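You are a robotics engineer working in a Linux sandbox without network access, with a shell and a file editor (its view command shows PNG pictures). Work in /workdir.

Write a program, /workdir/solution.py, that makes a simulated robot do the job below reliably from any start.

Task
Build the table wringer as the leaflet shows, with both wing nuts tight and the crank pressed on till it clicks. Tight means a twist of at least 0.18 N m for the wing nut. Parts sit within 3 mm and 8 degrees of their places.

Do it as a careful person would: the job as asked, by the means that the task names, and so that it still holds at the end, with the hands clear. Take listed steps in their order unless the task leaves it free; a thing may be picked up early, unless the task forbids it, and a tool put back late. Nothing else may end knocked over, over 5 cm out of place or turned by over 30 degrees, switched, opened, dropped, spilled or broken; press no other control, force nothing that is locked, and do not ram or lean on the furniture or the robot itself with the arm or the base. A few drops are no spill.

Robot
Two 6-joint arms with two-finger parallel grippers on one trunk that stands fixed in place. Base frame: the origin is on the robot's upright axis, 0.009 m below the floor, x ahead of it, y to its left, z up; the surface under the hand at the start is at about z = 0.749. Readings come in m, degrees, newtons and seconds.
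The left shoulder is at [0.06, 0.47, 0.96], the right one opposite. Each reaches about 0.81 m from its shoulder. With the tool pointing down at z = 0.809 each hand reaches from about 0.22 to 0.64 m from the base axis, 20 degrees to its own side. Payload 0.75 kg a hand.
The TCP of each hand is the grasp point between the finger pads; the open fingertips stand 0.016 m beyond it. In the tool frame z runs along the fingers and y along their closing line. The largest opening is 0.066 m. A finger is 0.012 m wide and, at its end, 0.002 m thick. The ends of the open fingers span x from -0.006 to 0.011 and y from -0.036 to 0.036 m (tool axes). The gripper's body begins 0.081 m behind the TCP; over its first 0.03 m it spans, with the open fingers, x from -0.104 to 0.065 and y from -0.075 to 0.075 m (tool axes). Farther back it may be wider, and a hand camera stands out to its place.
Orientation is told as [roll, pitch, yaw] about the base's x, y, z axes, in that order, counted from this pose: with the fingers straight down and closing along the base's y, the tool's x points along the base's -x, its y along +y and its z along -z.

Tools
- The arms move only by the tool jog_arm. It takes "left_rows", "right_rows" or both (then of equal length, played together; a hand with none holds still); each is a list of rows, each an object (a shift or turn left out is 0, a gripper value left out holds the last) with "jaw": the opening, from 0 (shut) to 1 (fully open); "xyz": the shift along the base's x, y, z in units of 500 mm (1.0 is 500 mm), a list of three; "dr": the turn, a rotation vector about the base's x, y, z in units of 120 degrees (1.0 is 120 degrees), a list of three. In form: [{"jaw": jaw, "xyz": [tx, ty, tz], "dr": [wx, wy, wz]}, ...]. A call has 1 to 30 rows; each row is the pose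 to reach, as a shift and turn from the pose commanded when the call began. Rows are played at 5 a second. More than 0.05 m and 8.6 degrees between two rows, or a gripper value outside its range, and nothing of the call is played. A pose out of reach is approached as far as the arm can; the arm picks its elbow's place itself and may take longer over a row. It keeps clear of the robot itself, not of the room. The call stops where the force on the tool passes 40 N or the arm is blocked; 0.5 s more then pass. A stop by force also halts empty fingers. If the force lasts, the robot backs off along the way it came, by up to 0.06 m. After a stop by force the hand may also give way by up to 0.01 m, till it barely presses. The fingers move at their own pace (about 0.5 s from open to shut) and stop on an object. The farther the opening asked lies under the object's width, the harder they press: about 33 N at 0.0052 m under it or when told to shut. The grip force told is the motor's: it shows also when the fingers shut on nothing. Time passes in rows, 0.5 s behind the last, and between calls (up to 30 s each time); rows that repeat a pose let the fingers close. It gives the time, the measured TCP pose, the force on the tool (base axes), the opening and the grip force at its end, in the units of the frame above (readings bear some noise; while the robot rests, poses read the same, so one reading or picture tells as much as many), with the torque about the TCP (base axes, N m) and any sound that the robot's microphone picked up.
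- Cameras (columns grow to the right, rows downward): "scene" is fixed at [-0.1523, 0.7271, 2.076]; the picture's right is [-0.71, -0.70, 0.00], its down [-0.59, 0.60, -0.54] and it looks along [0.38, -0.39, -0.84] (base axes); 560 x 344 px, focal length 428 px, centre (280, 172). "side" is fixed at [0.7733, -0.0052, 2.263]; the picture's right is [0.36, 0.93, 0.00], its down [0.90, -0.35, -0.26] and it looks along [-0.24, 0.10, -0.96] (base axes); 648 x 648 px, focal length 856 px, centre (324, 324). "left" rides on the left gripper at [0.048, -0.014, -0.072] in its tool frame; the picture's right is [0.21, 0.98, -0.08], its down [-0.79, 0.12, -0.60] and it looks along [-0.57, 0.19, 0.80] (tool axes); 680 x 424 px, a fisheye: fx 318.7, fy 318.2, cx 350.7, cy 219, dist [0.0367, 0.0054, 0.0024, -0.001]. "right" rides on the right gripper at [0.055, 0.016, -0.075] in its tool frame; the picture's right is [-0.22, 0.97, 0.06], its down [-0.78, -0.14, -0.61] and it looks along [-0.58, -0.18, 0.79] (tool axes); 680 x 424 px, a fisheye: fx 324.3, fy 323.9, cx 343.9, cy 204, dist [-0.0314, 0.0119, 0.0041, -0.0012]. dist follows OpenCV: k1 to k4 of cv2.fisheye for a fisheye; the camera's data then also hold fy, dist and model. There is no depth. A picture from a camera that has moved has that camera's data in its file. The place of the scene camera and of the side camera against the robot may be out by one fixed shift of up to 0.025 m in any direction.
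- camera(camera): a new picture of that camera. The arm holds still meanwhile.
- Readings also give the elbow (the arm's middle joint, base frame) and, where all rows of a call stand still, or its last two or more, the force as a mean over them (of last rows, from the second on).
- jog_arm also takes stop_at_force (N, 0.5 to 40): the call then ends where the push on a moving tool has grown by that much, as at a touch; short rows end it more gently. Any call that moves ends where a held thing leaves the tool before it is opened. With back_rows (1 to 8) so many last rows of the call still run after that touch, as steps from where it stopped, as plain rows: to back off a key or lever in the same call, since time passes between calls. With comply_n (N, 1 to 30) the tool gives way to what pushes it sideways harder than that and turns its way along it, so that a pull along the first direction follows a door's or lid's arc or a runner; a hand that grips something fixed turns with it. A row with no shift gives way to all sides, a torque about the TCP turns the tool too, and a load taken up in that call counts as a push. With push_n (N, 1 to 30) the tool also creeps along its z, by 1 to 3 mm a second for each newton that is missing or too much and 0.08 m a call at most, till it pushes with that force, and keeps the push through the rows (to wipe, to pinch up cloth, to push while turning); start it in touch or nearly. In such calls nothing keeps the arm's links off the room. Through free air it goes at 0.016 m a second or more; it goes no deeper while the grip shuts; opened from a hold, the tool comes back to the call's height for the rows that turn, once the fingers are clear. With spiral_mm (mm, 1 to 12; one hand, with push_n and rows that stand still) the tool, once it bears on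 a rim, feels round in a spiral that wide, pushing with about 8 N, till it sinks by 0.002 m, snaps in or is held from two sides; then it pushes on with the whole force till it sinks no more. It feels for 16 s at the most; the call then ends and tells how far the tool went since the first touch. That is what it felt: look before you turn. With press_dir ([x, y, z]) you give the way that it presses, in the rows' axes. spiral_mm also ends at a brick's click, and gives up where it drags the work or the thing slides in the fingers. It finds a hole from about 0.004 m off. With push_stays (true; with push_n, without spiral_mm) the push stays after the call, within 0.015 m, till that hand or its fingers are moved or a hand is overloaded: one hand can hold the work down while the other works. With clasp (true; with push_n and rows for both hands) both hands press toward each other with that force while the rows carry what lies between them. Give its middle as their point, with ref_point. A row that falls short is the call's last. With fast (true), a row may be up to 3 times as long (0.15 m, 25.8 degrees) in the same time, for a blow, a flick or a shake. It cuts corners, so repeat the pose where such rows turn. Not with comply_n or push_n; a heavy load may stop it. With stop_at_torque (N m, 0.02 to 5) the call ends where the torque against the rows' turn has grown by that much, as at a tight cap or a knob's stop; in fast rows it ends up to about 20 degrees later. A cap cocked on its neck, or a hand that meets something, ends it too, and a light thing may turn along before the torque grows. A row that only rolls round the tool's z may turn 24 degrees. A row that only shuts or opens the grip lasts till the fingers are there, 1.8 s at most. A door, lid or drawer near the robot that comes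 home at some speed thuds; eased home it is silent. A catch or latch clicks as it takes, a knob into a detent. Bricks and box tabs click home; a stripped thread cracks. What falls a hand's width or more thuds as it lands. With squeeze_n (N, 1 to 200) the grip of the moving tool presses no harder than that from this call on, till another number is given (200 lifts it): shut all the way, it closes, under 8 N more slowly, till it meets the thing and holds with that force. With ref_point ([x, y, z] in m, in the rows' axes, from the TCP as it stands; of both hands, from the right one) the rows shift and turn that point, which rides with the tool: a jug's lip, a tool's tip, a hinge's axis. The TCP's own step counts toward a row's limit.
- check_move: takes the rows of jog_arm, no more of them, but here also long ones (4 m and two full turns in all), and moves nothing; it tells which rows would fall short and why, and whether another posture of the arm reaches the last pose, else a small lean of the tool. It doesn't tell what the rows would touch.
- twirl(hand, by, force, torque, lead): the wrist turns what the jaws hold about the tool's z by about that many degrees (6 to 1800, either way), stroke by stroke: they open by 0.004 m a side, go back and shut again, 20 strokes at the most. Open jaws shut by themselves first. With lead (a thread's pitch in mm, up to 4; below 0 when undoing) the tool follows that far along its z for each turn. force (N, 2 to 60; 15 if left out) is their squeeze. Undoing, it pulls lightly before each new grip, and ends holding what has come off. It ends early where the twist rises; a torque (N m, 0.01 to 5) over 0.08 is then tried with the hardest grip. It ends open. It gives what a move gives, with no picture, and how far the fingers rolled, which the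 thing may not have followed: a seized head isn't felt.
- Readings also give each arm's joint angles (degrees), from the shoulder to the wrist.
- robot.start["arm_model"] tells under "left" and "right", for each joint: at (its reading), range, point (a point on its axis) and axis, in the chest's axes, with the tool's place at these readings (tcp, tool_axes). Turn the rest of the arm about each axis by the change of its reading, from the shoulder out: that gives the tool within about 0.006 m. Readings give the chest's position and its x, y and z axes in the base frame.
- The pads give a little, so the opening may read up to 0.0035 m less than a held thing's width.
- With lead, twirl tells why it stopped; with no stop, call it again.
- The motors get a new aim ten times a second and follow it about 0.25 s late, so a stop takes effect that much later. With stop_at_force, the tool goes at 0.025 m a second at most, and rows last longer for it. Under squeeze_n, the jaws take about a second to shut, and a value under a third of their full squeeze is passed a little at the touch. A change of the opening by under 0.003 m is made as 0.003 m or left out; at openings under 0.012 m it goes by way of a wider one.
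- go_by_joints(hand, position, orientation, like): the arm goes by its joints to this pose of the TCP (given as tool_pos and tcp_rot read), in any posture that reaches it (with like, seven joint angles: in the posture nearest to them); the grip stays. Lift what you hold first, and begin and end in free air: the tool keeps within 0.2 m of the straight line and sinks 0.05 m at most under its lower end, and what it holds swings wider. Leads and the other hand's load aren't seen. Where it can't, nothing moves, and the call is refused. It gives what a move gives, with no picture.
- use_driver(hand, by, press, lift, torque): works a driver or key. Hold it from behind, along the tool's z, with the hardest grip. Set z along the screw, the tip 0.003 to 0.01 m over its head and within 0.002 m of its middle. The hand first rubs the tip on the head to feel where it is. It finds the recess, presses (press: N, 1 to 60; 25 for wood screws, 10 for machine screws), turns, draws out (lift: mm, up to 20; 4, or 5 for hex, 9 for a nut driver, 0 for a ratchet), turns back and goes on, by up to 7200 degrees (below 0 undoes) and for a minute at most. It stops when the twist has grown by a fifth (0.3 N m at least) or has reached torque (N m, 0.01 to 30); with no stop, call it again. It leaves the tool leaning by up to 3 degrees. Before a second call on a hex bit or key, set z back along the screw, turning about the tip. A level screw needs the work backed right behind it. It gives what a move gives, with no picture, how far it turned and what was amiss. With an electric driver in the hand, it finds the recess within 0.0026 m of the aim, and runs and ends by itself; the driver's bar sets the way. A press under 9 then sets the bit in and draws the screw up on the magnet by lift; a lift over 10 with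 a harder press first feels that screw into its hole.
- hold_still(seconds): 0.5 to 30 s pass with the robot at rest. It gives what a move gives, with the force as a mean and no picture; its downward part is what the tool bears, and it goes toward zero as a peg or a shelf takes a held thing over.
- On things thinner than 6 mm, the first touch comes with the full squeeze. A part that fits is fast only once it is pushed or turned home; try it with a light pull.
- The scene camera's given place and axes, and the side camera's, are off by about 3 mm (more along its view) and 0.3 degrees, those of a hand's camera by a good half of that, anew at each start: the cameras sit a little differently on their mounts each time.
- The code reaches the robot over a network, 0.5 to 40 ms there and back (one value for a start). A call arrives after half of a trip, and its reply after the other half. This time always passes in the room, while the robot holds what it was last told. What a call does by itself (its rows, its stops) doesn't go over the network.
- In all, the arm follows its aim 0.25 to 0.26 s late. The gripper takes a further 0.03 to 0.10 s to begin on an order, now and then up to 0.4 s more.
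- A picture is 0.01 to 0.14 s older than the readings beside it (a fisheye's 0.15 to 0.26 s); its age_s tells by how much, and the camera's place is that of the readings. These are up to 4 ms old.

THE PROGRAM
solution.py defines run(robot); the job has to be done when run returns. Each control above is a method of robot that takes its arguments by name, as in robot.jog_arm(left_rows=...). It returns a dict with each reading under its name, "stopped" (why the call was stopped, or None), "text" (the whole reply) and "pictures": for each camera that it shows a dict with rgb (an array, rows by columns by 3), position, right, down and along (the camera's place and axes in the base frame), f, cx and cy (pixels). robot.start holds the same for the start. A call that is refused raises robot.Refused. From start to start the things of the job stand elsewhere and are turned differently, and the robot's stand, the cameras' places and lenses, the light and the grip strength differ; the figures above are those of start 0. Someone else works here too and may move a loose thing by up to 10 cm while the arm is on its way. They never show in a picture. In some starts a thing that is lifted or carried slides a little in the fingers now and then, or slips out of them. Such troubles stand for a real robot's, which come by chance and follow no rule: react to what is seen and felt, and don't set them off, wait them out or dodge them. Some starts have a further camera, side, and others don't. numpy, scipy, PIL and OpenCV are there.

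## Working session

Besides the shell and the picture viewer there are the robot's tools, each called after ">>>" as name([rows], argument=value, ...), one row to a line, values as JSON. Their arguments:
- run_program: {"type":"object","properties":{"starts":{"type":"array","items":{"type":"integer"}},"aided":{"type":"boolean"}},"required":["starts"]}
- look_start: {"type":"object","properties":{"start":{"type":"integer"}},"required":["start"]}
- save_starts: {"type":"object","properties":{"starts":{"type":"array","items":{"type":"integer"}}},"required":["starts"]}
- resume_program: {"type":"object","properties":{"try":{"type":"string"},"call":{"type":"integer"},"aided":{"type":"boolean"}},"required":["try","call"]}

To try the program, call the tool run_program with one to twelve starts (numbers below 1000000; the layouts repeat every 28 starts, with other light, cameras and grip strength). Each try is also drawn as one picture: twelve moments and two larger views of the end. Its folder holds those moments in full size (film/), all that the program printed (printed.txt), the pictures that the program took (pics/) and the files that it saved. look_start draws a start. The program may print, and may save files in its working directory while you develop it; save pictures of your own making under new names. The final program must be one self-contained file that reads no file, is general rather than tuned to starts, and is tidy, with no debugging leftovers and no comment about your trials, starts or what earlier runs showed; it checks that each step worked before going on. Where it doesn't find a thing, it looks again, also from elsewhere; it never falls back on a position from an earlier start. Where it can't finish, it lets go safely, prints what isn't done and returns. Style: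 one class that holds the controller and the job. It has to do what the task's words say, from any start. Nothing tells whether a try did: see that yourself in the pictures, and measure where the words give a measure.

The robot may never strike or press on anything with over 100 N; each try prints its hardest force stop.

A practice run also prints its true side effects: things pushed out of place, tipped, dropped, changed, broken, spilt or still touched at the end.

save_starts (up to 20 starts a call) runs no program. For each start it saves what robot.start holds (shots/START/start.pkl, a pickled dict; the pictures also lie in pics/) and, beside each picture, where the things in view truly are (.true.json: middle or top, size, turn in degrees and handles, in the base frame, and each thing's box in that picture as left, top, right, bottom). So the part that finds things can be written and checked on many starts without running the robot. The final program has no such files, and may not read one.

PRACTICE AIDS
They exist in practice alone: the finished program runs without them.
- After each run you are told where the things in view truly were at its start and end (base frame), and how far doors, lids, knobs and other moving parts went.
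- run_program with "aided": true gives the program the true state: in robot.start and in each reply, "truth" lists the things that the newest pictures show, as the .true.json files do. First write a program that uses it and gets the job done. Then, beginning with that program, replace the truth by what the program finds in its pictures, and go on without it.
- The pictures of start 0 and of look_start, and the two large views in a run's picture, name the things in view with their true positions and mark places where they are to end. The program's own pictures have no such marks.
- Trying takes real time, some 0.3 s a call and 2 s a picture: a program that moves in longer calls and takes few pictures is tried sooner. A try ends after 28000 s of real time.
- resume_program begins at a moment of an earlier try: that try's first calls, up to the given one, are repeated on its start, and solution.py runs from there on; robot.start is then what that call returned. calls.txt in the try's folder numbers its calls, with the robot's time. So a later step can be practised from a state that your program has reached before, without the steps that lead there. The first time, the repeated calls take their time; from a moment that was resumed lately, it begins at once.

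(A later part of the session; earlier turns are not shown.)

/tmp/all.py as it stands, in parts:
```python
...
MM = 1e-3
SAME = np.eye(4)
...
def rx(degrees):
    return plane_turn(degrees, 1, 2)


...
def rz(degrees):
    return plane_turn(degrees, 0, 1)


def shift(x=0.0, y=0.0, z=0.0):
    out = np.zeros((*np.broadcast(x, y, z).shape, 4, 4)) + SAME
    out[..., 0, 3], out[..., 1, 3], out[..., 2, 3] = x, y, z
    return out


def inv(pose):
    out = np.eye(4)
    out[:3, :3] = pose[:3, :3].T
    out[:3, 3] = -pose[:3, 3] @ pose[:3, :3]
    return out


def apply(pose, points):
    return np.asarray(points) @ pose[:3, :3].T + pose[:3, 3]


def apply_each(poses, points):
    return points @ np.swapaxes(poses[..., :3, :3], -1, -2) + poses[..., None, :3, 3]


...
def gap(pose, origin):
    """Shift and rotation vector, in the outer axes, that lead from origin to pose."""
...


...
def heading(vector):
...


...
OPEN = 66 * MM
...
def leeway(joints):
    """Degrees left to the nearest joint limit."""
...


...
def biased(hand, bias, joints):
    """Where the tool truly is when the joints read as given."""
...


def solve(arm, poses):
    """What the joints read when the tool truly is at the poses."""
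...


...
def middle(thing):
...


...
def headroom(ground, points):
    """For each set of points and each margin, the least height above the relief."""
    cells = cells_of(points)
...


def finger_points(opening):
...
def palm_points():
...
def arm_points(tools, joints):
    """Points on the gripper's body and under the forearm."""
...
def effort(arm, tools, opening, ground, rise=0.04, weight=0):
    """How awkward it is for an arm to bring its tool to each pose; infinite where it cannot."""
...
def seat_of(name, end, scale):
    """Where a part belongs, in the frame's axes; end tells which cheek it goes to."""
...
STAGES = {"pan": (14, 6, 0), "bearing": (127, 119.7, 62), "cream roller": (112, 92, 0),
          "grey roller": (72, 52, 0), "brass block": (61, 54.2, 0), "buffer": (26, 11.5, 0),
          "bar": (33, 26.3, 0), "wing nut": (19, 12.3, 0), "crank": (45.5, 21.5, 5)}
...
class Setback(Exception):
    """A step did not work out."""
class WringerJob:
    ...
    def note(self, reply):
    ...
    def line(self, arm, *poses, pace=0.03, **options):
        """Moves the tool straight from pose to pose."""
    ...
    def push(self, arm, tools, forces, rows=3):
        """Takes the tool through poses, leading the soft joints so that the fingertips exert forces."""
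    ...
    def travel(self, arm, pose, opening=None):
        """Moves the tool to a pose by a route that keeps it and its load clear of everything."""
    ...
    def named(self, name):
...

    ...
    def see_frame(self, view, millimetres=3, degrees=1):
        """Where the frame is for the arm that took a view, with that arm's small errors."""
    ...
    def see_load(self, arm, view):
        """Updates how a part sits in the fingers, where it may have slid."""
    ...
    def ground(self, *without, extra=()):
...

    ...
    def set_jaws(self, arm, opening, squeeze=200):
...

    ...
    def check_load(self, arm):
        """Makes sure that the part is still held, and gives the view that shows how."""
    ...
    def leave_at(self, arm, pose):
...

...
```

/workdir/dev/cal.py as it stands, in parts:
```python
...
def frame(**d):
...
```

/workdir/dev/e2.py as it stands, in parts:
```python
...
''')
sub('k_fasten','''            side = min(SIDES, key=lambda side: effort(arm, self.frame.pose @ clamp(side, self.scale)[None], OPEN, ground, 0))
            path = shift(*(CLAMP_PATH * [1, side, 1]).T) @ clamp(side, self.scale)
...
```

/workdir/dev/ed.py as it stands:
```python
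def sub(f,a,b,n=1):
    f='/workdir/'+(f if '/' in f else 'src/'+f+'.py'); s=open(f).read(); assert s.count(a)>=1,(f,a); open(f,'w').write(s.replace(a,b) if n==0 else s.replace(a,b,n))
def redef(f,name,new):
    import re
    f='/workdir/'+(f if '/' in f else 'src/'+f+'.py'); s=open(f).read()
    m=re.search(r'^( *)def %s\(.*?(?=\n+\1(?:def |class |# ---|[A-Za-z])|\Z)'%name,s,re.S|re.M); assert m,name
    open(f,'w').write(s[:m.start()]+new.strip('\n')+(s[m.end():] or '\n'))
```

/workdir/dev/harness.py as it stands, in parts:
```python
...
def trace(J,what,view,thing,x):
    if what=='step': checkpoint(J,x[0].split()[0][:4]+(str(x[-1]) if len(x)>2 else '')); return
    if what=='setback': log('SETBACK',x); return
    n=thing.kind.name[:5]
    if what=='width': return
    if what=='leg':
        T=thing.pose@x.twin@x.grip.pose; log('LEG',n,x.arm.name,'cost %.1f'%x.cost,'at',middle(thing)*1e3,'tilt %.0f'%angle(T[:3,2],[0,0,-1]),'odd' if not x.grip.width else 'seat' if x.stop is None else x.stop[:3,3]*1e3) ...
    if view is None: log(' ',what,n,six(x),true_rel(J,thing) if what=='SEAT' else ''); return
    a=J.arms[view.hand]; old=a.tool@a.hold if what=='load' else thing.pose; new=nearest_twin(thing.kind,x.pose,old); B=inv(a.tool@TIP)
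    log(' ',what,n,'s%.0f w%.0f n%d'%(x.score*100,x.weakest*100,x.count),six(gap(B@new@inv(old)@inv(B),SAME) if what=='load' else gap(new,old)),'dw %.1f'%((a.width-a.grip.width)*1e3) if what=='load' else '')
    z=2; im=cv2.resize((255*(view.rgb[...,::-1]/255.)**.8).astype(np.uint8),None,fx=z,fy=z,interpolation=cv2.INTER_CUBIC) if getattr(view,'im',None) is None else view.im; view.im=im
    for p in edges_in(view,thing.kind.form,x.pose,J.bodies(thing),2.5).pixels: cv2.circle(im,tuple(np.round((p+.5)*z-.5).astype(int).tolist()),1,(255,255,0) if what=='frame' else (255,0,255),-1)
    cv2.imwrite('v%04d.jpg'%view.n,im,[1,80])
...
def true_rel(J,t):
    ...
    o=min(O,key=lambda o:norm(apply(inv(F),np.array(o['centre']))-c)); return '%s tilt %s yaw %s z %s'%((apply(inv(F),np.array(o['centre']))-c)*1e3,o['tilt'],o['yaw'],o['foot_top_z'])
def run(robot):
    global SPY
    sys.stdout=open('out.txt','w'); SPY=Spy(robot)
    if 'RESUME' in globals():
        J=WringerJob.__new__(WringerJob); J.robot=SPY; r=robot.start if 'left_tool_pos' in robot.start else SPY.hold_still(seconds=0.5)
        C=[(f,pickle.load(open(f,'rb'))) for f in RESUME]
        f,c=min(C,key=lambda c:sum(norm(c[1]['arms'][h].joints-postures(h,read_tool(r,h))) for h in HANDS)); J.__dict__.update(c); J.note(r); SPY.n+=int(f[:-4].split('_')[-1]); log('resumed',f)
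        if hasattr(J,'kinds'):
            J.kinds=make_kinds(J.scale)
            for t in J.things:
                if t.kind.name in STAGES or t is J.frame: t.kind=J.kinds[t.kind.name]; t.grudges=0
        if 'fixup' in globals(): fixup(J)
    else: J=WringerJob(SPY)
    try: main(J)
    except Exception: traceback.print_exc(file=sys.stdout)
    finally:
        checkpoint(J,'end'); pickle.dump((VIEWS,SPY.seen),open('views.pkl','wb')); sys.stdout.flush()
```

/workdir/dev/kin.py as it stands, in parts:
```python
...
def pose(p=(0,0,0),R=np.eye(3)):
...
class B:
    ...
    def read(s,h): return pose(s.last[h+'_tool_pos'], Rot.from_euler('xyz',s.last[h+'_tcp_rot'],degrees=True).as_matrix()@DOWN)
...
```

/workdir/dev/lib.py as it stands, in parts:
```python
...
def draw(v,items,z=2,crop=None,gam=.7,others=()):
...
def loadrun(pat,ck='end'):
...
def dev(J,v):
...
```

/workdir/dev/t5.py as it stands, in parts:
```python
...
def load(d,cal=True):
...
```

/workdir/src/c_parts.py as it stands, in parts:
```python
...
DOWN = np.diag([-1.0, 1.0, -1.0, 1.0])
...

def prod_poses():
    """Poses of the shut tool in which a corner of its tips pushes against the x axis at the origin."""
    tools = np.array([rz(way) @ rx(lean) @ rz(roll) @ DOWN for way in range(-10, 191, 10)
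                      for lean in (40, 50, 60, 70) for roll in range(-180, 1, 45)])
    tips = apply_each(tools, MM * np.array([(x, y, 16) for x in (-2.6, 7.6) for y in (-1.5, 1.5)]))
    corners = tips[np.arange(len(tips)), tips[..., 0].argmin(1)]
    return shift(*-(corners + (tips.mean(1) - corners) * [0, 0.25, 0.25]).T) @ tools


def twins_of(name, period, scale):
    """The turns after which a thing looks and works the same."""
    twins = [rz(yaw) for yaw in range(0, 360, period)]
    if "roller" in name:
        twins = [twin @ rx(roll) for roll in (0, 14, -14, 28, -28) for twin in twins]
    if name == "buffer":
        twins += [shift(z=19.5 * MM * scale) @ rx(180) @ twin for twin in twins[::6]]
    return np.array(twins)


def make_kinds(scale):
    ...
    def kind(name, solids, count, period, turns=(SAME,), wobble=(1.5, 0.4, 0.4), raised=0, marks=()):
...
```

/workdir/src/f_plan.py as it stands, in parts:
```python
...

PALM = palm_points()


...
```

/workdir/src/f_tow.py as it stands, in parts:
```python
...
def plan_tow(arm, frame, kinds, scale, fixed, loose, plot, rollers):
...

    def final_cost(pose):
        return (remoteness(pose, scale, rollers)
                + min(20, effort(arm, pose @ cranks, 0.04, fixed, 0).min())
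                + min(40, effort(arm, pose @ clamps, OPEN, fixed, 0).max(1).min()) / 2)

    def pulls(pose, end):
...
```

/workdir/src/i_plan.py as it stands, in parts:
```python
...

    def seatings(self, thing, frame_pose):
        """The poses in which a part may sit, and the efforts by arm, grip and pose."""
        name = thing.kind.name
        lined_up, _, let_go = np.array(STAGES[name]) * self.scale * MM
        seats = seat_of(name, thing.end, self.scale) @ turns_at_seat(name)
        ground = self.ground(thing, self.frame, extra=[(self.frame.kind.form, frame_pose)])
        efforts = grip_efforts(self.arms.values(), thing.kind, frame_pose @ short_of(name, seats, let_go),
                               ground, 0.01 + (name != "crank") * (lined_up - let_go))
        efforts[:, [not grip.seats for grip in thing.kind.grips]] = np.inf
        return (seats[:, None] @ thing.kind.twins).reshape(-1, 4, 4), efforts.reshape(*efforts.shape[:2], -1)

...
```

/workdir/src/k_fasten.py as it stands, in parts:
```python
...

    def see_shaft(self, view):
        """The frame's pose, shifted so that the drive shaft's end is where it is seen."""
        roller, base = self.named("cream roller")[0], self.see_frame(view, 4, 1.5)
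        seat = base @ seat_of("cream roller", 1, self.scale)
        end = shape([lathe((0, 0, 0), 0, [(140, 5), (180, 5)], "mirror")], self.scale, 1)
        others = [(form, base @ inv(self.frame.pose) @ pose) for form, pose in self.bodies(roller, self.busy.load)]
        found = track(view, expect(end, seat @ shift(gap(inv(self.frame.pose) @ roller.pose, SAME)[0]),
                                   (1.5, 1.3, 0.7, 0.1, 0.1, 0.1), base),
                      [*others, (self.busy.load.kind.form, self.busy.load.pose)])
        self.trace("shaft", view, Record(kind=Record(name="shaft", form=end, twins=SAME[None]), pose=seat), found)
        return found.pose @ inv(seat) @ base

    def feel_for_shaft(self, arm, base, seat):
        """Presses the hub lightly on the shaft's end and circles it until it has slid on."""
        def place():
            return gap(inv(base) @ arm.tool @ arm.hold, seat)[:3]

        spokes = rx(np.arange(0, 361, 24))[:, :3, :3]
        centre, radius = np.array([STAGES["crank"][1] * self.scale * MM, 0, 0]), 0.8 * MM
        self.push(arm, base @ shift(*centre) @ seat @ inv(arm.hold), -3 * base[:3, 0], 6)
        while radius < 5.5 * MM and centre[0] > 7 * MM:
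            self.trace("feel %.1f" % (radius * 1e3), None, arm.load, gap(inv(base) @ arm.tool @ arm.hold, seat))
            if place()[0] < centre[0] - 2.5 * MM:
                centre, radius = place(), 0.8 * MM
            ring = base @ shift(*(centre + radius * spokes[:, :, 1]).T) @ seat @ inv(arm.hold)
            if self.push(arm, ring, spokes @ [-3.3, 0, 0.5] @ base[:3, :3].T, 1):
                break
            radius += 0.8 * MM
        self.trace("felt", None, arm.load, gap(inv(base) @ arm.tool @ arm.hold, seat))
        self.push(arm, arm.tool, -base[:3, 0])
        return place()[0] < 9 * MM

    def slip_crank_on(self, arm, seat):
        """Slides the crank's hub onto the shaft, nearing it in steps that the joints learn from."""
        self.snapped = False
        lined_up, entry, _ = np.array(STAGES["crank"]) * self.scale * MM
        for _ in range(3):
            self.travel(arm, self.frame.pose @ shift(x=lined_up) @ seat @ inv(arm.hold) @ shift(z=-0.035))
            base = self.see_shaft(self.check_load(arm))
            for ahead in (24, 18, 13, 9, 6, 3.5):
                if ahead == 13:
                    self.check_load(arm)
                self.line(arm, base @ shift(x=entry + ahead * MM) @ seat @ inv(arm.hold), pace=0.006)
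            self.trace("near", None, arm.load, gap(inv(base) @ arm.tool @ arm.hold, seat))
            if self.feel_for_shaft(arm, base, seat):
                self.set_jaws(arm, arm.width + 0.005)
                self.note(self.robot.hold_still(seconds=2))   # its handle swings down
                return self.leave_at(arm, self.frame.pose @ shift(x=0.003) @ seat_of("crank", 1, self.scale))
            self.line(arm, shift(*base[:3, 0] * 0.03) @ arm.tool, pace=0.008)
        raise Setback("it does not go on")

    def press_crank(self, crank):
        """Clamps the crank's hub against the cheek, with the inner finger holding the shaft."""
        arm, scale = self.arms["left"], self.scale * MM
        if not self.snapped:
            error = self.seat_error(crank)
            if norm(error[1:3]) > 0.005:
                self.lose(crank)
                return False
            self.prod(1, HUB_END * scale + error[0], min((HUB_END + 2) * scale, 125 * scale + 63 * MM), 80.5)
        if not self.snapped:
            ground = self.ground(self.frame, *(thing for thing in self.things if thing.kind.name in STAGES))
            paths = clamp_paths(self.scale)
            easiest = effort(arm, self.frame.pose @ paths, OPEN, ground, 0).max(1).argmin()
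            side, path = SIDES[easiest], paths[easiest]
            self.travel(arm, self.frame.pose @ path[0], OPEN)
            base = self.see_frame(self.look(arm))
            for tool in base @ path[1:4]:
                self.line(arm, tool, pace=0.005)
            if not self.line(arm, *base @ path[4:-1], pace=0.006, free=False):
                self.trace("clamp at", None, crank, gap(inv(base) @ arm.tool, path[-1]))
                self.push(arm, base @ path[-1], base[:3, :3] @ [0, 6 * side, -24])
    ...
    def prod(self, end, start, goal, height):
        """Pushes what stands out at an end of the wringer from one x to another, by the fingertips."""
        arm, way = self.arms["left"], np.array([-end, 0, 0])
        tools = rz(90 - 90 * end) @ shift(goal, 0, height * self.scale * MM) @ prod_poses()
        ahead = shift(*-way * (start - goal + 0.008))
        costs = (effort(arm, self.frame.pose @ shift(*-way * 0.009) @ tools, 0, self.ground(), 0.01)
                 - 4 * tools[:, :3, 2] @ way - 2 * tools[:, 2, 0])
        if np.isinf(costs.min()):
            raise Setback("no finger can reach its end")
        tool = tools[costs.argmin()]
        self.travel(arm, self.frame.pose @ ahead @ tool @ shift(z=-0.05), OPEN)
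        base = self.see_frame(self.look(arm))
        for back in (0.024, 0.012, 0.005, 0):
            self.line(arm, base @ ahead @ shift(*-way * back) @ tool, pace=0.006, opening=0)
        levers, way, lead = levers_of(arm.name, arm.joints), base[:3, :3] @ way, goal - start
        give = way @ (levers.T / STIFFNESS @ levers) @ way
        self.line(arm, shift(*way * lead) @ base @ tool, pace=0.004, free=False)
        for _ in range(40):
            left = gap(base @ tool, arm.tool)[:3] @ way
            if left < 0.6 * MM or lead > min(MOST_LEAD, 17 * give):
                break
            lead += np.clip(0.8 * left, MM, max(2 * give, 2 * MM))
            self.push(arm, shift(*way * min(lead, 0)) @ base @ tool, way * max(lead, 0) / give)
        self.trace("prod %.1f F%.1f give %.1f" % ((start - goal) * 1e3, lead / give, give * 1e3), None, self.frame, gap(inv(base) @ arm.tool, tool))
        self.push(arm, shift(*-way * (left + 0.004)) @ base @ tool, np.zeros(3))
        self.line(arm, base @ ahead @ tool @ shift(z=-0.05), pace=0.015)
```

```bash
cd /workdir/dev && python - <<'E'
from lib import *
J,V,seen=loadrun('047_start0')
np.set_printoptions(precision=0,suppress=True,linewidth=200)
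arm=J.arms['left']; end=-1; way=np.array([1,0,0]); goal=.155; start=.1635
tools = rz(90 - 90 * end) @ shift(goal, 0, 80.5 * J.scale * MM) @ prod_poses()
T=J.frame.pose@shift(-.009)@tools; q=solve(arm,T); g=J.ground()
c=effort(arm,T,0,g,.01)
P=[(w,l,r) for w in range(-10,191,10) for l in (40,50,60,70) for r in range(-180,1,45)]
f=headroom(g, apply_each(T, finger_points(0)))*1e3; b=headroom(g,arm_points(T,q))*1e3
for i in range(len(P)):
    if P[i][0] in(10,20,30) and P[i][1] in (40,50,60) and P[i][2] in (-180,-135,-90): print(P[i],q[i],'%.0f'%leeway(q[i]),f[i,:1],b[i,:2])
print([(t.kind.name,apply(inv(J.frame.pose),middle(t))*1e3) for t in J.things if t.kind.name not in STAGES])
E
```

```text
(10, 40, -180) [-37.  48.  66.  40.  74. 160.] 8 [-76.] [-20. -22.]
(10, 40, -135) [-36.  48.  66.  40.  74. 115.] 18 [-90.] [-36. -36.]
(10, 40, -90) [-37.  48.  66.  40.  74.  69.] 18 [-95.] [-61. -61.]
(10, 50, -180) [-39.  51.  65.  50.  78. 154.] 14 [-67.] [-15. -17.]
(10, 50, -135) [-39.  51.  65.  50.  78. 109.] 15 [-94.] [-16. -18.]
(10, 50, -90) [-40.  51.  66.  50.  78.  63.] 15 [-89.] [-52. -52.]
(10, 60, -180) [-42.  55.  64.  58.  83. 149.] 11 [-72.] [59. 59.]
(10, 60, -135) [-42.  55.  64.  58.  83. 104.] 11 [-98.] [41. 41.]
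(10, 60, -90) [-42.  56.  64.  58.  83.  58.] 10 [-93.] [-41. -42.]
(20, 40, -180) [-36.  54.  55.  38.  84. 156.] 12 [-64.] [-27. -29.]
(20, 40, -135) [-36.  53.  55.  38.  84. 112.] 13 [-90.] [ -8. -10.]
(20, 40, -90) [-37.  54.  55.  38.  84.  66.] 12 [-71.] [-40. -42.]
(20, 50, -180) [-39.  58.  52.  46.  89. 153.] 8 [-8.] [-17. -17.]
(20, 50, -135) [-39.  58.  52.  46.  89. 108.] 8 [-94.] [65.  4.]
(20, 50, -90) [-39.  58.  52.  46.  89.  63.] 8 [-75.] [-29. -33.]
(20, 60, -180) [-41.  63.  48.  54.  94. 151.] 3 [-8.] [59. 59.]
(20, 60, -135) [-41.  63.  48.  54.  94. 106.] 3 [-6.] [41. 41.]
(20, 60, -90) [-41.  63.  48.  54.  94.  61.] 3 [-9.] [28. 28.]
(30, 40, -180) [-35.  60.  41.  35.  95. 154.] 6 [-47.] [-6. -6.]
(30, 40, -135) [-35.  60.  42.  35.  95. 109.] 6 [-6.] [ -7. -26.]
(30, 40, -90) [-36.  61.  41.  35.  95.  63.] 5 [-8.] [-27. -39.]
(30, 50, -180) [-38.  67.  33.  44. 102. 154.] -1 [-8.] [81. 81.]
(30, 50, -135) [-38.  67.  34.  44. 101. 109.] -1 [-6.] [65. 65.]
(30, 50, -90) [-38.  68.  33.  44. 102.  64.] -2 [-8.] [-15. -15.]
(30, 60, -180) [-40.  77.  20.  54. 109. 158.] -11 [-8.] [59. 59.]
(30, 60, -135) [-40.  76.  20.  54. 109. 113.] -10 [-6.] [41. 41.]
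(30, 60, -90) [-40.  78.  18.  54. 110.  69.] -12 [-9.] [28. 28.]
[('frame', array([ -0.,   0., 102.])), ('leaflet', array([-640.,  183.,  138.])), ('rest', array([-93., 256.,  12.])), ('clutter', array([ -81., -447.,   45.]))]
```

```bash
cd /workdir/dev && python - <<'E'
from ed import *
s=open('../src/c_parts.py').read(); i=s.index('def prod_poses'); j=s.index('def twins_of'); open('../src/c_parts.py','w').write(s[:i]+s[j:])
sub('f_plan','''PALM = palm_points()
''','''def prod_poses():
    """Poses in which a corner of the shut fingertips pushes on a shaft's end, clear of the cheek.

    The end lies at the origin and faces along x.
    """
    tools = np.array([rz(way) @ rx(lean) @ rz(roll) @ DOWN for way in range(-10, 191, 10)
                      for lean in (40, 50, 60, 70) for roll in range(-180, 1, 30)])
    tips = apply_each(tools, MM * np.array([(x, y, 16) for x in (-2.6, 7.6) for y in (-1.5, 1.5)]))
    corners = tips[np.arange(len(tips)), tips[..., 0].argmin(1)]
    tools = shift(*-(corners + (tips.mean(1) - corners) * [0, 0.25, 0.25]).T) @ tools
    for points, face, width in ((finger_points(0), -0.005, 0.042), (PALM, 0.012, 0.052)):
        x, y, _ = apply_each(tools, points).T
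        tools = tools[((x > face) | (np.abs(y) > width)).all(0)]
    return tools


PALM = palm_points()
PRODS = prod_poses()
''')
sub('k_fasten','@ prod_poses()','@ PRODS')
sub('k_fasten','''        costs = (effort(arm, self.frame.pose @ shift(*-way * 0.009) @ tools, 0, self.ground(), 0.01)
                 - 4 * tools[:, :3, 2] @ way - 2 * tools[:, 2, 0])
''','''        ends = self.frame.pose @ np.array([SAME, shift(*-way * 0.012) @ ahead])[:, None] @ tools
        costs = effort(arm, ends, 0, self.surroundings(), 0).max(0) - 3 * tools[:, :3, 2] @ way
''')
sub('k_fasten','''            ground = self.ground(self.frame, *(thing for thing in self.things if thing.kind.name in STAGES))
''','')
sub('k_fasten','self.frame.pose @ paths, OPEN, ground, 0)','self.frame.pose @ paths, OPEN, self.surroundings(), 0)')
sub('i_plan','''    def seatings(''','''    def surroundings(self):
        return self.ground(self.frame, *(thing for thing in self.things if thing.kind.name in STAGES))

    def seatings(''')
sub('k_fasten','for back in (0.024, 0.012, 0.005, 0):','for back in (0.012, 0.005, 0):')
sub('f_tow','''+ min(40, effort(arm, pose @ clamps, OPEN, fixed, 0).max(1).min()) / 2)''','''+ min(40, effort(arm, pose @ clamps, OPEN, fixed, 0).max(1).min()) / 2
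                + min(40, effort(arm, pose @ prods, 0, fixed, 0).min()) / 3)''')
sub('f_tow','''
    def final_cost''','''    prods = rz(180) @ shift(0.175 * scale, 0, 0.08 * scale) @ PRODS

    def final_cost''')
s=open('../src/k_fasten.py').read(); i=s.index('    def see_shaft'); j=s.index('    def press_crank')
open('../src/k_fasten.py','w').write(s[:i]+'''    def feel_for_shaft(self, arm, base, seat):
        """Rubs the hub lightly across the shaft's end, this way and that, until it has slid on."""
        def place():
            return gap(inv(base) @ arm.tool @ arm.hold, seat)[:3]

        def rub(spot, force):
            pose = base @ shift(place()[0], *spot) @ seat @ inv(arm.hold)
            return self.push(arm, pose, base[:3, :3] @ force, 6)

        centre, offset, drag, idle = np.array([0, MM]), np.zeros(2), 1.0, 0
        for way in rz(152 * np.arange(48))[:, :2, 0]:
            before, reach = place(), min(0.5 + 0.7 * idle, 3 + 0.1 * idle) * MM
            inside = before[0] < 8 * MM
            self.trace("feel %.1f d%.1f" % (reach * 1e3, drag), None, arm.load, gap(inv(base) @ arm.tool @ arm.hold, seat))
            if inside and (idle > 2 or before[0] < -6 * MM) or idle > 22:
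                break
            force = [-4.5 - idle if inside else -2.5, *(min(drag, idle / 2) * way)]
            if rub(centre + offset + reach * way, force):
                break
            lag, idle = centre + reach * way - place()[1:], idle + 1
            offset, drag = offset + 0.15 * lag, np.clip(drag + 0.15 * lag @ way / MM, 0, 2.5)
            if before[0] - place()[0] > MM and place()[0] < 20 * MM * self.scale:
                centre, idle = (centre + place()[1:]) / 2, 0
        rub(place()[1:], [-1, 0, 0])
        return place()[0] < 7 * MM

    def slip_crank_on(self, arm, seat):
        """Slides the crank's hub onto the shaft, nearing it in steps that the joints learn from."""
        self.snapped = False
        lined_up, entry, _ = np.array(STAGES["crank"]) * self.scale * MM
        for _ in range(3):
            self.travel(arm, self.frame.pose @ shift(x=lined_up) @ seat @ inv(arm.hold) @ shift(z=-0.035))
            base = self.see_frame(self.check_load(arm), 4, 1.5)
            for ahead in (24, 18, 13, 8, 4, 0):
                if ahead == 13:
                    self.check_load(arm)
                self.line(arm, base @ shift(entry + ahead * MM, 0, MM) @ seat @ inv(arm.hold), pace=0.006, free=ahead > 0)
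            if self.feel_for_shaft(arm, base, seat):
                self.set_jaws(arm, arm.width + 0.005)
                self.note(self.robot.hold_still(seconds=2))   # its handle swings down
                return self.leave_at(arm, self.frame.pose @ shift(x=0.002) @ seat_of("crank", 1, self.scale))
            self.line(arm, shift(*base[:3, 0] * 0.03) @ arm.tool, pace=0.008)
        raise Setback("it does not go on")

'''+s[j:])
sub('dev/harness.py',"true_rel(J,thing) if what=='SEAT' else ''","true_rel(J,thing) if what=='SEAT' else crank_rel(J) if what[:4] in('feel','prod','clam') else ''")
sub('dev/harness.py','def run(robot):','''def crank_rel(J):
    T=[o for _,x in SPY.seen for o in x]
    if not T: return ''
    L=lambda n:[o for o in T if n in o['name']][-1]; f=L('frame'); F=inv(shift(*f['centre'][:2],f['foot_top_z'][0])@rz(heading(J.frame.pose[:3,0]))); P=lambda n:apply(F,np.array(L(n)['centre']))*1e3; k=J.scale
    c=P('crank'); r=P('cream')[0]-12*k
    return 'T eng %.1f yz %s tilt %d cream %.1f grey %.1f'%(180*k+r-c[0]+44*k,c[1:]-[0,80.5*k],L('crank')['tilt'],r,P('grey top')[0])
def run(robot):''')
E
./rs 3 1 043_start0/cran1 043_start35/cran1 043_start15/wing1 043_start37/plac; python -c "
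from lib import *
print(len(PRODS))"
```

```text
runs/043_start0/ck_cran1_785.pkl
runs/043_start35/ck_cran1_855.pkl
runs/043_start15/ck_wing1_573.pkl
runs/043_start37/ck_plac_70.pkl
193
```

>>> resume_program(try="043_start0", call=785, aided=true)

```text
start 0: the program ran to its end; ended at 1639 s after 302 calls; force stops 0; side effects: none; picture: runs/048_start0/film.png
truly, at the start (base frame, m): green wringer frame middle [0.581, 0.189, 0.851], turned 168.0 degrees; white drip pan middle [0.541, 0.429, 0.758], turned 36.0 degrees; wooden bearing block middle [0.248, -0.233, 0.759], turned 80.0 degrees; wooden bearing block middle [0.466, -0.202, 0.759], turned 179.0 degrees; brass pressure block middle [0.308, -0.094, 0.772], turned -63.0 degrees; brass pressure block middle [0.36, -0.154, 0.772], turned 34.0 degrees; red rubber buffer middle [0.314, 0.35, 0.758], turned 101.0 degrees; red rubber buffer middle [0.427, -0.075, 0.758], turned 125.0 degrees; cream drive roller middle [0.346, 0.115, 0.775], turned -11.0 degrees; grey top roller middle [0.275, 0.13, 0.775], turned 178.0 degrees; green top bar middle [0.425, 0.601, 0.756], turned 13.0 degrees; wing nut middle [0.33, -0.216, 0.756], turned -71.0 degrees; wing nut middle [0.413, 0.302, 0.756], turned 124.0 degrees; green wringer crank middle [0.591, -0.187, 0.762], turned -12.0 degrees; wooden roller rest middle [0.312, 0.128, 0.763], turned -92.0 degrees
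truly, at the end (base frame, m): green wringer frame middle [0.445, 0.377, 0.851], turned 137.0 degrees; white drip pan middle [0.445, 0.378, 0.766], turned 137.0 degrees; wooden bearing block middle [0.348, 0.469, 0.818], turned -43.0 degrees; wooden bearing block middle [0.543, 0.284, 0.818], turned -43.0 degrees; brass pressure block middle [0.543, 0.284, 0.894], turned 137.0 degrees; brass pressure block middle [0.348, 0.469, 0.894], turned 137.0 degrees; red rubber buffer middle [0.347, 0.468, 0.917], turned -102.0 degrees; red rubber buffer middle [0.543, 0.283, 0.917], turned -9.0 degrees; cream drive roller middle [0.438, 0.383, 0.83], turned -133.0 degrees; grey top roller middle [0.446, 0.377, 0.869], turned -133.0 degrees; green top bar middle [0.444, 0.378, 0.935], turned 137.0 degrees; wing nut middle [0.528, 0.269, 0.952], turned -49.0 degrees; wing nut middle [0.333, 0.454, 0.952], turned -165.0 degrees; green wringer crank middle [0.302, 0.515, 0.803], turned 47.0 degrees
```

```bash
cd /workdir && grep -v "frame frame\|lying\|seated\|load cr\|grasp" runs/048_start0/out.txt | cut -c1-140 | sed 's/  */ /g'
```

```text
 785 1167 resumed /workdir/runs/043_start0/ck_cran1_785.pkl
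 785 1167 == checkpoint cran1 cpu 0
 785 1167 LEG crank right cost 9.8 at [ 590.7 -186.3 761.2] tilt 22 [ 354.3 -140.6 762.1]
 799 1190 down crank [ 0.2 -0.2 -0.9 0.4 0.1 0.1] 
 801 1192 LEG crank left cost 3.9 at [ 307.6 -119.4 760.6] tilt 32 seat
 821 1224 feel 0.5 d1.0 crank [23.9 -1.4 -0.1 -0.2 0.1 0.2] T eng -0.2 yz [26.3 9. ] tilt 93 cream -0.6 grey 0.7
 822 1226 feel 1.2 d1.0 crank [23. 0.6 -0. -0.2 0.1 0.2] T eng -0.3 yz [27.7 9. ] tilt 93 cream -2.0 grey 0.7
 823 1227 feel 1.9 d1.1 crank [23.2 -0.7 0.7 -0.3 -0.1 -0.3] T eng -1.0 yz [27. 10.] tilt 93 cream -2.0 grey 0.7
 824 1229 feel 2.6 d1.0 crank [23.2 1.5 -1. 0.2 -0. -0.1] T eng -1.0 yz [28.4 8. ] tilt 93 cream -2.0 grey 0.7
 825 1231 feel 3.3 d1.0 crank [21.5 -1.3 3.6 0. 0. -0. ] T eng 0.5 yz [25.6 13. ] tilt 93 cream -2.0 grey 0.7
 826 1233 feel 3.5 d1.4 crank [21.1 -2.3 1.4 -0.1 0.5 -0.1] T eng 1.2 yz [26.4 9. ] tilt 96 cream -2.0 grey 0.7
 827 1234 feel 3.6 d1.8 crank [21.3 -0.6 2.8 -0.4 -0.2 0.7] T eng 1.1 yz [27.8 11. ] tilt 95 cream -2.0 grey 0.7
 828 1236 feel 3.7 d2.0 crank [21. -2.6 1. 0.1 0.2 -0.3] T eng 0.5 yz [25.6 9. ] tilt 95 cream -2.0 grey 0.7
 829 1238 feel 3.8 d2.5 crank [21.7 -0.1 1.4 -0.7 0.2 0.7] T eng 1.8 yz [28.5 9. ] tilt 96 cream -2.0 grey 0.0
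 830 1240 feel 0.5 d2.3 crank [19.6 -3.4 4.4 -0.8 0.1 -0.2] T eng 2.6 yz [25. 12.] tilt 95 cream -2.0 grey 0.0
 831 1241 feel 0.5 d2.5 crank [18.5 -2.1 3. -0.1 0.1 0.6] T eng 4.0 yz [26.5 11. ] tilt 96 cream -2.0 grey 0.0
 832 1243 feel 0.5 d2.5 crank [17.4 -2.1 3.4 -0.3 0.2 0.3] T eng 5.4 yz [26.5 11. ] tilt 96 cream -2.0 grey 0.0
 833 1245 feel 0.5 d2.5 crank [15.4 -2.4 3.4 0. 0.2 0. ] T eng 7.5 yz [25.9 11. ] tilt 96 cream -2.0 grey 0.0
 834 1246 feel 0.5 d2.5 crank [12.7 -2.2 3.8 -0.1 0.1 0.1] T eng 9.6 yz [26.6 12. ] tilt 95 cream -2.0 grey 0.0
 835 1248 feel 0.5 d2.5 crank [10.7 -2.8 3.8 -0.2 0. 0.2] T eng 11.8 yz [26. 11.] tilt 95 cream -2.0 grey -0.7
 836 1250 feel 1.2 d2.5 crank [10.3 -3. 3.8 -0.2 -0.1 0.4] T eng 12.5 yz [25.3 11. ] tilt 95 cream -2.0 grey -0.7
 837 1252 feel 0.5 d2.5 crank [ 8.7 -2.5 4. -0.2 -0.1 -0. ] T eng 13.9 yz [25.4 12. ] tilt 95 cream -2.0 grey -0.7
 838 1253 feel 1.2 d2.5 crank [ 8.4 -2.7 3.7 -0. -0.2 0.2] T eng 13.9 yz [25.4 12. ] tilt 95 cream -2.0 grey -0.7
 839 1255 feel 1.9 d2.5 crank [ 8.4 -2.5 4. -0.2 -0.3 0.4] T eng 13.9 yz [26.1 12. ] tilt 95 cream -2.7 grey -0.7
 840 1257 feel 2.6 d2.5 crank [ 8.6 -2.7 3.6 0.2 -0.1 0.3] T eng 13.2 yz [25.4 12. ] tilt 95 cream -2.7 grey -0.7
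 841 1258 feel 3.3 d2.5 crank [ 8.6 -2.3 3.9 -0.7 0. 0.5] T eng 13.9 yz [26.1 12. ] tilt 95 cream -2.7 grey -0.7
 842 1260 feel 3.5 d2.5 crank [ 8.3 -3. 3.6 0.4 -0. 0.1] T eng 13.9 yz [24.7 12. ] tilt 95 cream -2.7 grey -0.7
 843 1262 feel 3.6 d2.5 crank [ 8.2 -2.9 3.4 0.2 0.4 0.8] T eng 13.9 yz [25.4 12. ] tilt 95 cream -3.4 grey -0.7
 844 1264 feel 0.5 d2.5 crank [ 5.9 -2.2 4.1 -0.1 -0.2 0.1] T eng 15.3 yz [25.4 13. ] tilt 94 cream -3.4 grey -0.7
 845 1266 feel 1.2 d2.5 crank [ 5.5 -2.4 3.8 -0.2 -0.1 0.4] T eng 15.3 yz [25.4 12. ] tilt 94 cream -3.4 grey -0.7
 846 1267 feel 1.9 d2.5 crank [ 5.4 -2.1 4.1 -0.7 -0.1 0.5] T eng 15.3 yz [25.4 12. ] tilt 94 cream -3.4 grey -0.7
 847 1269 feel 0.5 d2.5 crank [ 2.5 -2.5 3.5 0. -0.1 -0. ] T eng 18.2 yz [24.1 13. ] tilt 92 cream -3.4 grey -0.7
 848 1271 feel 1.2 d2.5 crank [ 2.3 -2.3 3.5 -0.4 -0.1 0.3] T eng 18.2 yz [24.1 13. ] tilt 92 cream -3.4 grey -0.7
 849 1272 feel 1.9 d2.5 crank [ 1.5 -2.8 4.3 -0.1 -0.6 0.3] T eng 18.9 yz [23.4 14. ] tilt 91 cream -3.4 grey -0.7
 850 1274 feel 2.6 d2.5 crank [ 1.2 -2.1 3.5 0.1 -0.4 0.6] T eng 19.6 yz [24.2 14. ] tilt 91 cream -3.4 grey -0.7
 857 1284 SEAT crank [ 5.1 1.5 0.6 -0. 5.6 0.5] [ 2.4 -5. -3.1] tilt 97 yaw 23.0 z [0.751, 0.846]
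 859 1287 SEAT crank [ 5.6 0.8 1.5 -0. 6. 1.8] [ 2.4 -5. -3.1] tilt 97 yaw 23.0 z [0.751, 0.846]
 870 1304 prod 3.7 F7.0 give 0.9 frame [-4.8 1.8 0.7 -0.1 0. -0.6] T eng 20.5 yz [ -2.7 -27. ] tilt 90 cream -4.8 grey -1.5
 878 1316 clamp at crank [-0.8 -0.1 3.9 -0.3 0.6 0.3] T eng 19.7 yz [ -2. -27.] tilt 91 cream -4.8 grey -1.5
 879 1317 clamp down crank [-1.3 -1.1 1.1 -0.3 3.2 -1.5] T eng 19.7 yz [ -2. -28.] tilt 91 cream -4.8 grey -1.5
 880 1323 TEXT heard: snap
 880 1323 clamp shut 57.1 crank [-5.4 -0.5 1.8 -0.4 3. -1.2] T eng 21.8 yz [ -1.9 -26. ] tilt 90 cream -5.5 grey -2.1
 885 1331 SEAT cream [-5.5 0.8 -0.5 0. -0.1 -0.2] [-5.5 0.5 1. ] tilt 90 yaw -133.0 z [0.807, 0.853]
 889 1339 SEAT cream [-5.7 0.9 -0.1 0. -0.2 -0.1] [-5.5 0.5 1. ] tilt 90 yaw -133.0 z [0.807, 0.853]
 900 1357 prod 5.7 F5.1 give 1.2 frame [-0.2 7.5 0.4 0.1 0.1 -0.2] T eng 21.2 yz [ -2.7 -26. ] tilt 90 cream -4.1 grey -0.7
 904 1362 SEAT cream [-4.5 0.6 0.3 0. 0.1 -0. ] [-4.1 0.5 1. ] tilt 90 yaw -133.0 z [0.807, 0.853]
 906 1366 SEAT cream [-4.6 0.5 -0.8 0. -0.7 0.2] [-4.1 0.5 1. ] tilt 90 yaw -133.0 z [0.807, 0.853]
 915 1380 prod 4.6 F2.0 give 1.2 frame [ 0.1 6.4 -1.4 0.3 0.1 -0.3] T eng 21.2 yz [ -2.7 -26. ] tilt 90 cream -4.1 grey -0.7
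 919 1385 SEAT cream [-4.3 0.3 -0.7 0. -0.5 0.1] [-4.1 0.5 1. ] tilt 90 yaw -133.0 z [0.807, 0.853]
 921 1388 SEAT cream [-4.7 0.5 -0.7 0. -0.7 0.2] [-4.1 0.5 1. ] tilt 90 yaw -133.0 z [0.807, 0.853]
 931 1404 prod 4.7 F3.2 give 1.2 frame [-0.5 6.2 -1.3 0.3 -0.1 -0.2] T eng 21.2 yz [ -2.7 -26. ] tilt 90 cream -4.1 grey -0.7
 935 1409 SEAT cream [-4.2 0.3 -0.4 0. -0.6 0.2] [-4.1 0.5 1. ] tilt 90 yaw -133.0 z [0.807, 0.853]
 937 1412 SEAT cream [-4.3 0.3 -0.9 0. -0.7 0.2] [-4.1 0.5 1. ] tilt 90 yaw -133.0 z [0.807, 0.853]
 946 1426 prod 4.3 F1.2 give 1.2 frame [-0.6 5.8 -1.3 0.2 0.1 -0.6] T eng 21.2 yz [ -2.7 -26. ] tilt 90 cream -4.1 grey -0.7
 948 1429 SETBACK it does not click home
 952 1434 SEAT cream [-4.1 -0. -0.8 0. -0.5 0.3] [-4.1 0.5 1. ] tilt 90 yaw -133.0 z [0.807, 0.853]
 954 1437 SEAT cream [-4.6 0.3 -0.9 0. -0.7 0.2] [-4.1 0.5 1. ] tilt 90 yaw -133.0 z [0.807, 0.853]
 964 1452 prod 4.6 F3.8 give 1.2 frame [-0.5 6.4 0.9 0.3 0.1 -0.1] T eng 21.2 yz [ -2.7 -26. ] tilt 90 cream -4.1 grey -0.7
 968 1458 SEAT cream [-4.1 0.2 -0.7 0. -0.5 0.2] [-4.1 0.5 1. ] tilt 90 yaw -133.0 z [0.807, 0.853]
 970 1461 SEAT cream [-4.5 0.4 -0.8 0. -0.7 0.1] [-4.1 0.5 1. ] tilt 90 yaw -133.0 z [0.807, 0.853]
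 979 1475 prod 4.5 F2.2 give 1.2 frame [-0.1 6.3 0.8 0.2 0.2 -0.3] T eng 21.2 yz [ -2.7 -26. ] tilt 90 cream -4.1 grey -0.7
 983 1481 SEAT cream [-4. 0.1 -0.5 0. -0.3 0.2] [-4.1 0.5 1. ] tilt 90 yaw -133.0 z [0.807, 0.853]
 985 1484 SEAT cream [-4.4 0.1 -0.9 0. -0.8 0.3] [-4.1 0.5 1. ] tilt 90 yaw -133.0 z [0.807, 0.853]
 994 1498 prod 4.4 F2.0 give 1.2 frame [ 0.1 7.1 0.3 0.2 0. -0.4] T eng 21.2 yz [ -2.7 -26. ] tilt 90 cream -4.1 grey -0.7
 998 1503 SEAT cream [-3.9 -0.1 -0.9 0. -0.6 0.3] [-4.1 0.5 1. ] tilt 90 yaw -133.0 z [0.807, 0.853]
1000 1506 SEAT cream [-4.4 0.4 -0.4 0. -0.6 0.2] [-4.1 0.5 1. ] tilt 90 yaw -133.0 z [0.807, 0.853]
1011 1522 prod 4.4 F6.2 give 1.2 frame [-0.2 5.7 -0.9 0.1 0.1 -0.6] T eng 21.8 yz [ -2. -26.] tilt 90 cream -2.7 grey 0.0
1013 1525 SETBACK it does not click home
1017 1530 SEAT cream [-3.7 0.1 -0.3 0. -0.2 0.2] [-2.7 0.4 1. ] tilt 90 yaw -133.0 z [0.807, 0.853]
1019 1533 SEAT cream [-3.7 -0. 0.2 0. -0.5 0.6] [-2.7 0.4 1. ] tilt 90 yaw -133.0 z [0.807, 0.853]
1028 1547 prod 3.7 F2.8 give 1.2 frame [ 1.8 6.5 1.1 0.2 -0.3 -0.1] T eng 21.8 yz [ -2. -26.] tilt 90 cream -2.7 grey 0.0
1032 1553 SEAT cream [-3.4 0.1 -0.2 0. -0.3 0.3] [-2.7 0.4 1. ] tilt 90 yaw -133.0 z [0.807, 0.853]
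1036 1560 SEAT cream [-3.6 0.3 -0.1 0. -0.1 0.2] [-2.7 0.4 1. ] tilt 90 yaw -133.0 z [0.807, 0.853]
1051 1582 prod 3.6 F13.4 give 1.2 frame [ 0.3 0.6 2. -0.1 0.1 0. ] T eng 21.8 yz [ -2.1 -26. ] tilt 90 cream 1.5 grey 3.5
1055 1588 SEAT cream [ 0.8 0.5 -0.2 0. -0.2 0. ] [1.5 0.3 1. ] tilt 90 yaw -133.0 z [0.807, 0.853]
1057 1591 SEAT cream [ 0.4 0.4 -0.9 0. -0.8 0.2] [1.5 0.3 1. ] tilt 90 yaw -133.0 z [0.807, 0.853]
1059 1594 SEAT grey [ 2.8 -0.7 0.6 0. -0.6 1. ] [ 3.5 -0.8 0.3] tilt 90 yaw -133.0 z [0.846, 0.893]
1061 1598 SEAT grey [ 4.2 -1.1 0.4 0. 0.1 -0.1] [ 3.5 -0.8 0.3] tilt 90 yaw -133.0 z [0.846, 0.893]
1074 1616 prod 4.2 F10.4 give 0.7 frame [ 0.2 2.1 -2.3 0.2 -0.2 -0.3] T eng 21.9 yz [ -2.7 -26. ] tilt 90 cream -2.0 grey -0.7
1080 1626 SEAT cream [-1.9 1. 1. 0. -0.3 0.1] [-2.7 0.4 1. ] tilt 90 yaw -133.0 z [0.807, 0.853]
1082 1630 SEAT cream [-1.7 0.8 1.2 0. -0.1 0.2] [-2.7 0.4 1. ] tilt 90 yaw -133.0 z [0.807, 0.853]
1084 1632 SEAT grey [-1.6 -0.2 1.1 0. 0.1 -0.3] [-0.7 -0.7 0.3] tilt 90 yaw -133.0 z [0.846, 0.893]
1086 1636 SEAT grey [-1. -0.9 0.5 0. -0. -0.1] [-0.7 -0.7 0.3] tilt 90 yaw -133.0 z [0.846, 0.893]
1086 1636 DONE
1087 1639 == checkpoint end cpu 27
```

```bash
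cd /workdir/dev && grep -E "^ 8(1[0-9]) " ../runs/048_start0/out.txt | cut -c1-100; python - <<'E'
from lib import *
J,V,seen=loadrun('048_start0'); ims=[]
np.set_printoptions(precision=1)
for v in [v for v in V if 812<v.n<821]:
    dev(J,v)
    for t,(_,p) in zip(J.things,v.things): t.pose=p
    a=J.arms[v.hand]; a.tool=biased(a.name,a.bias,v.joints); a.hold=v.hold; a.load=J.named('crank')[0]; J.see_load(a,v)
    if not ims: b=J.see_frame(v,4,1.5)
    print(v.n,v.joints,gap(inv(J.frame.pose)@b,SAME)*1e3, 'cam',apply(inv(b),v.pose[:3,3])*1e3)
    D=b@inv(J.frame.pose)
    items=[(a.load.kind.form,a.load.pose)]+[(t.kind.form,D@t.pose) for t in J.things if t.kind.name in('frame','cream roller','grey roller','bearing')]
    v.clear[:]=1
    ims.append(draw(v,items,3,gam=.45)[150:1150,700:1350])
cv2.imwrite('/tmp/t.jpg',np.hstack(ims))
E
```

```text
 811 1207   load crank s42 w34 n93 [-0.7  0.2 -0.4 -1.   0.3 -0.3] dw -0.6
 814 1215   load crank s29 w28 n87 [ 0.6 -0.1 -0.7 -1.   1.4 -0.5] dw -0.6
 814 1215   frame frame s26 w26 n158 [ 2.7 -4.7 -1.5 -0.  -0.6  0.3] 
 817 1219   load crank s28 w24 n85 [ 0.1 -0.  -0.2 -0.2  0.1  0. ] dw -0.6
814 [ 43.6  21.5 118.7 -31.3  84.5  89.7] [-5.1  1.6 -1.5 -6.4  7.3  5.4] cam [311.2 -58.8 155.5]
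817 [ 39.8  24.  124.4 -36.7  78.   92.8] [-5.1  1.6 -1.5 -6.4  7.3  5.4] cam [286.7 -31.4 126.2]
```

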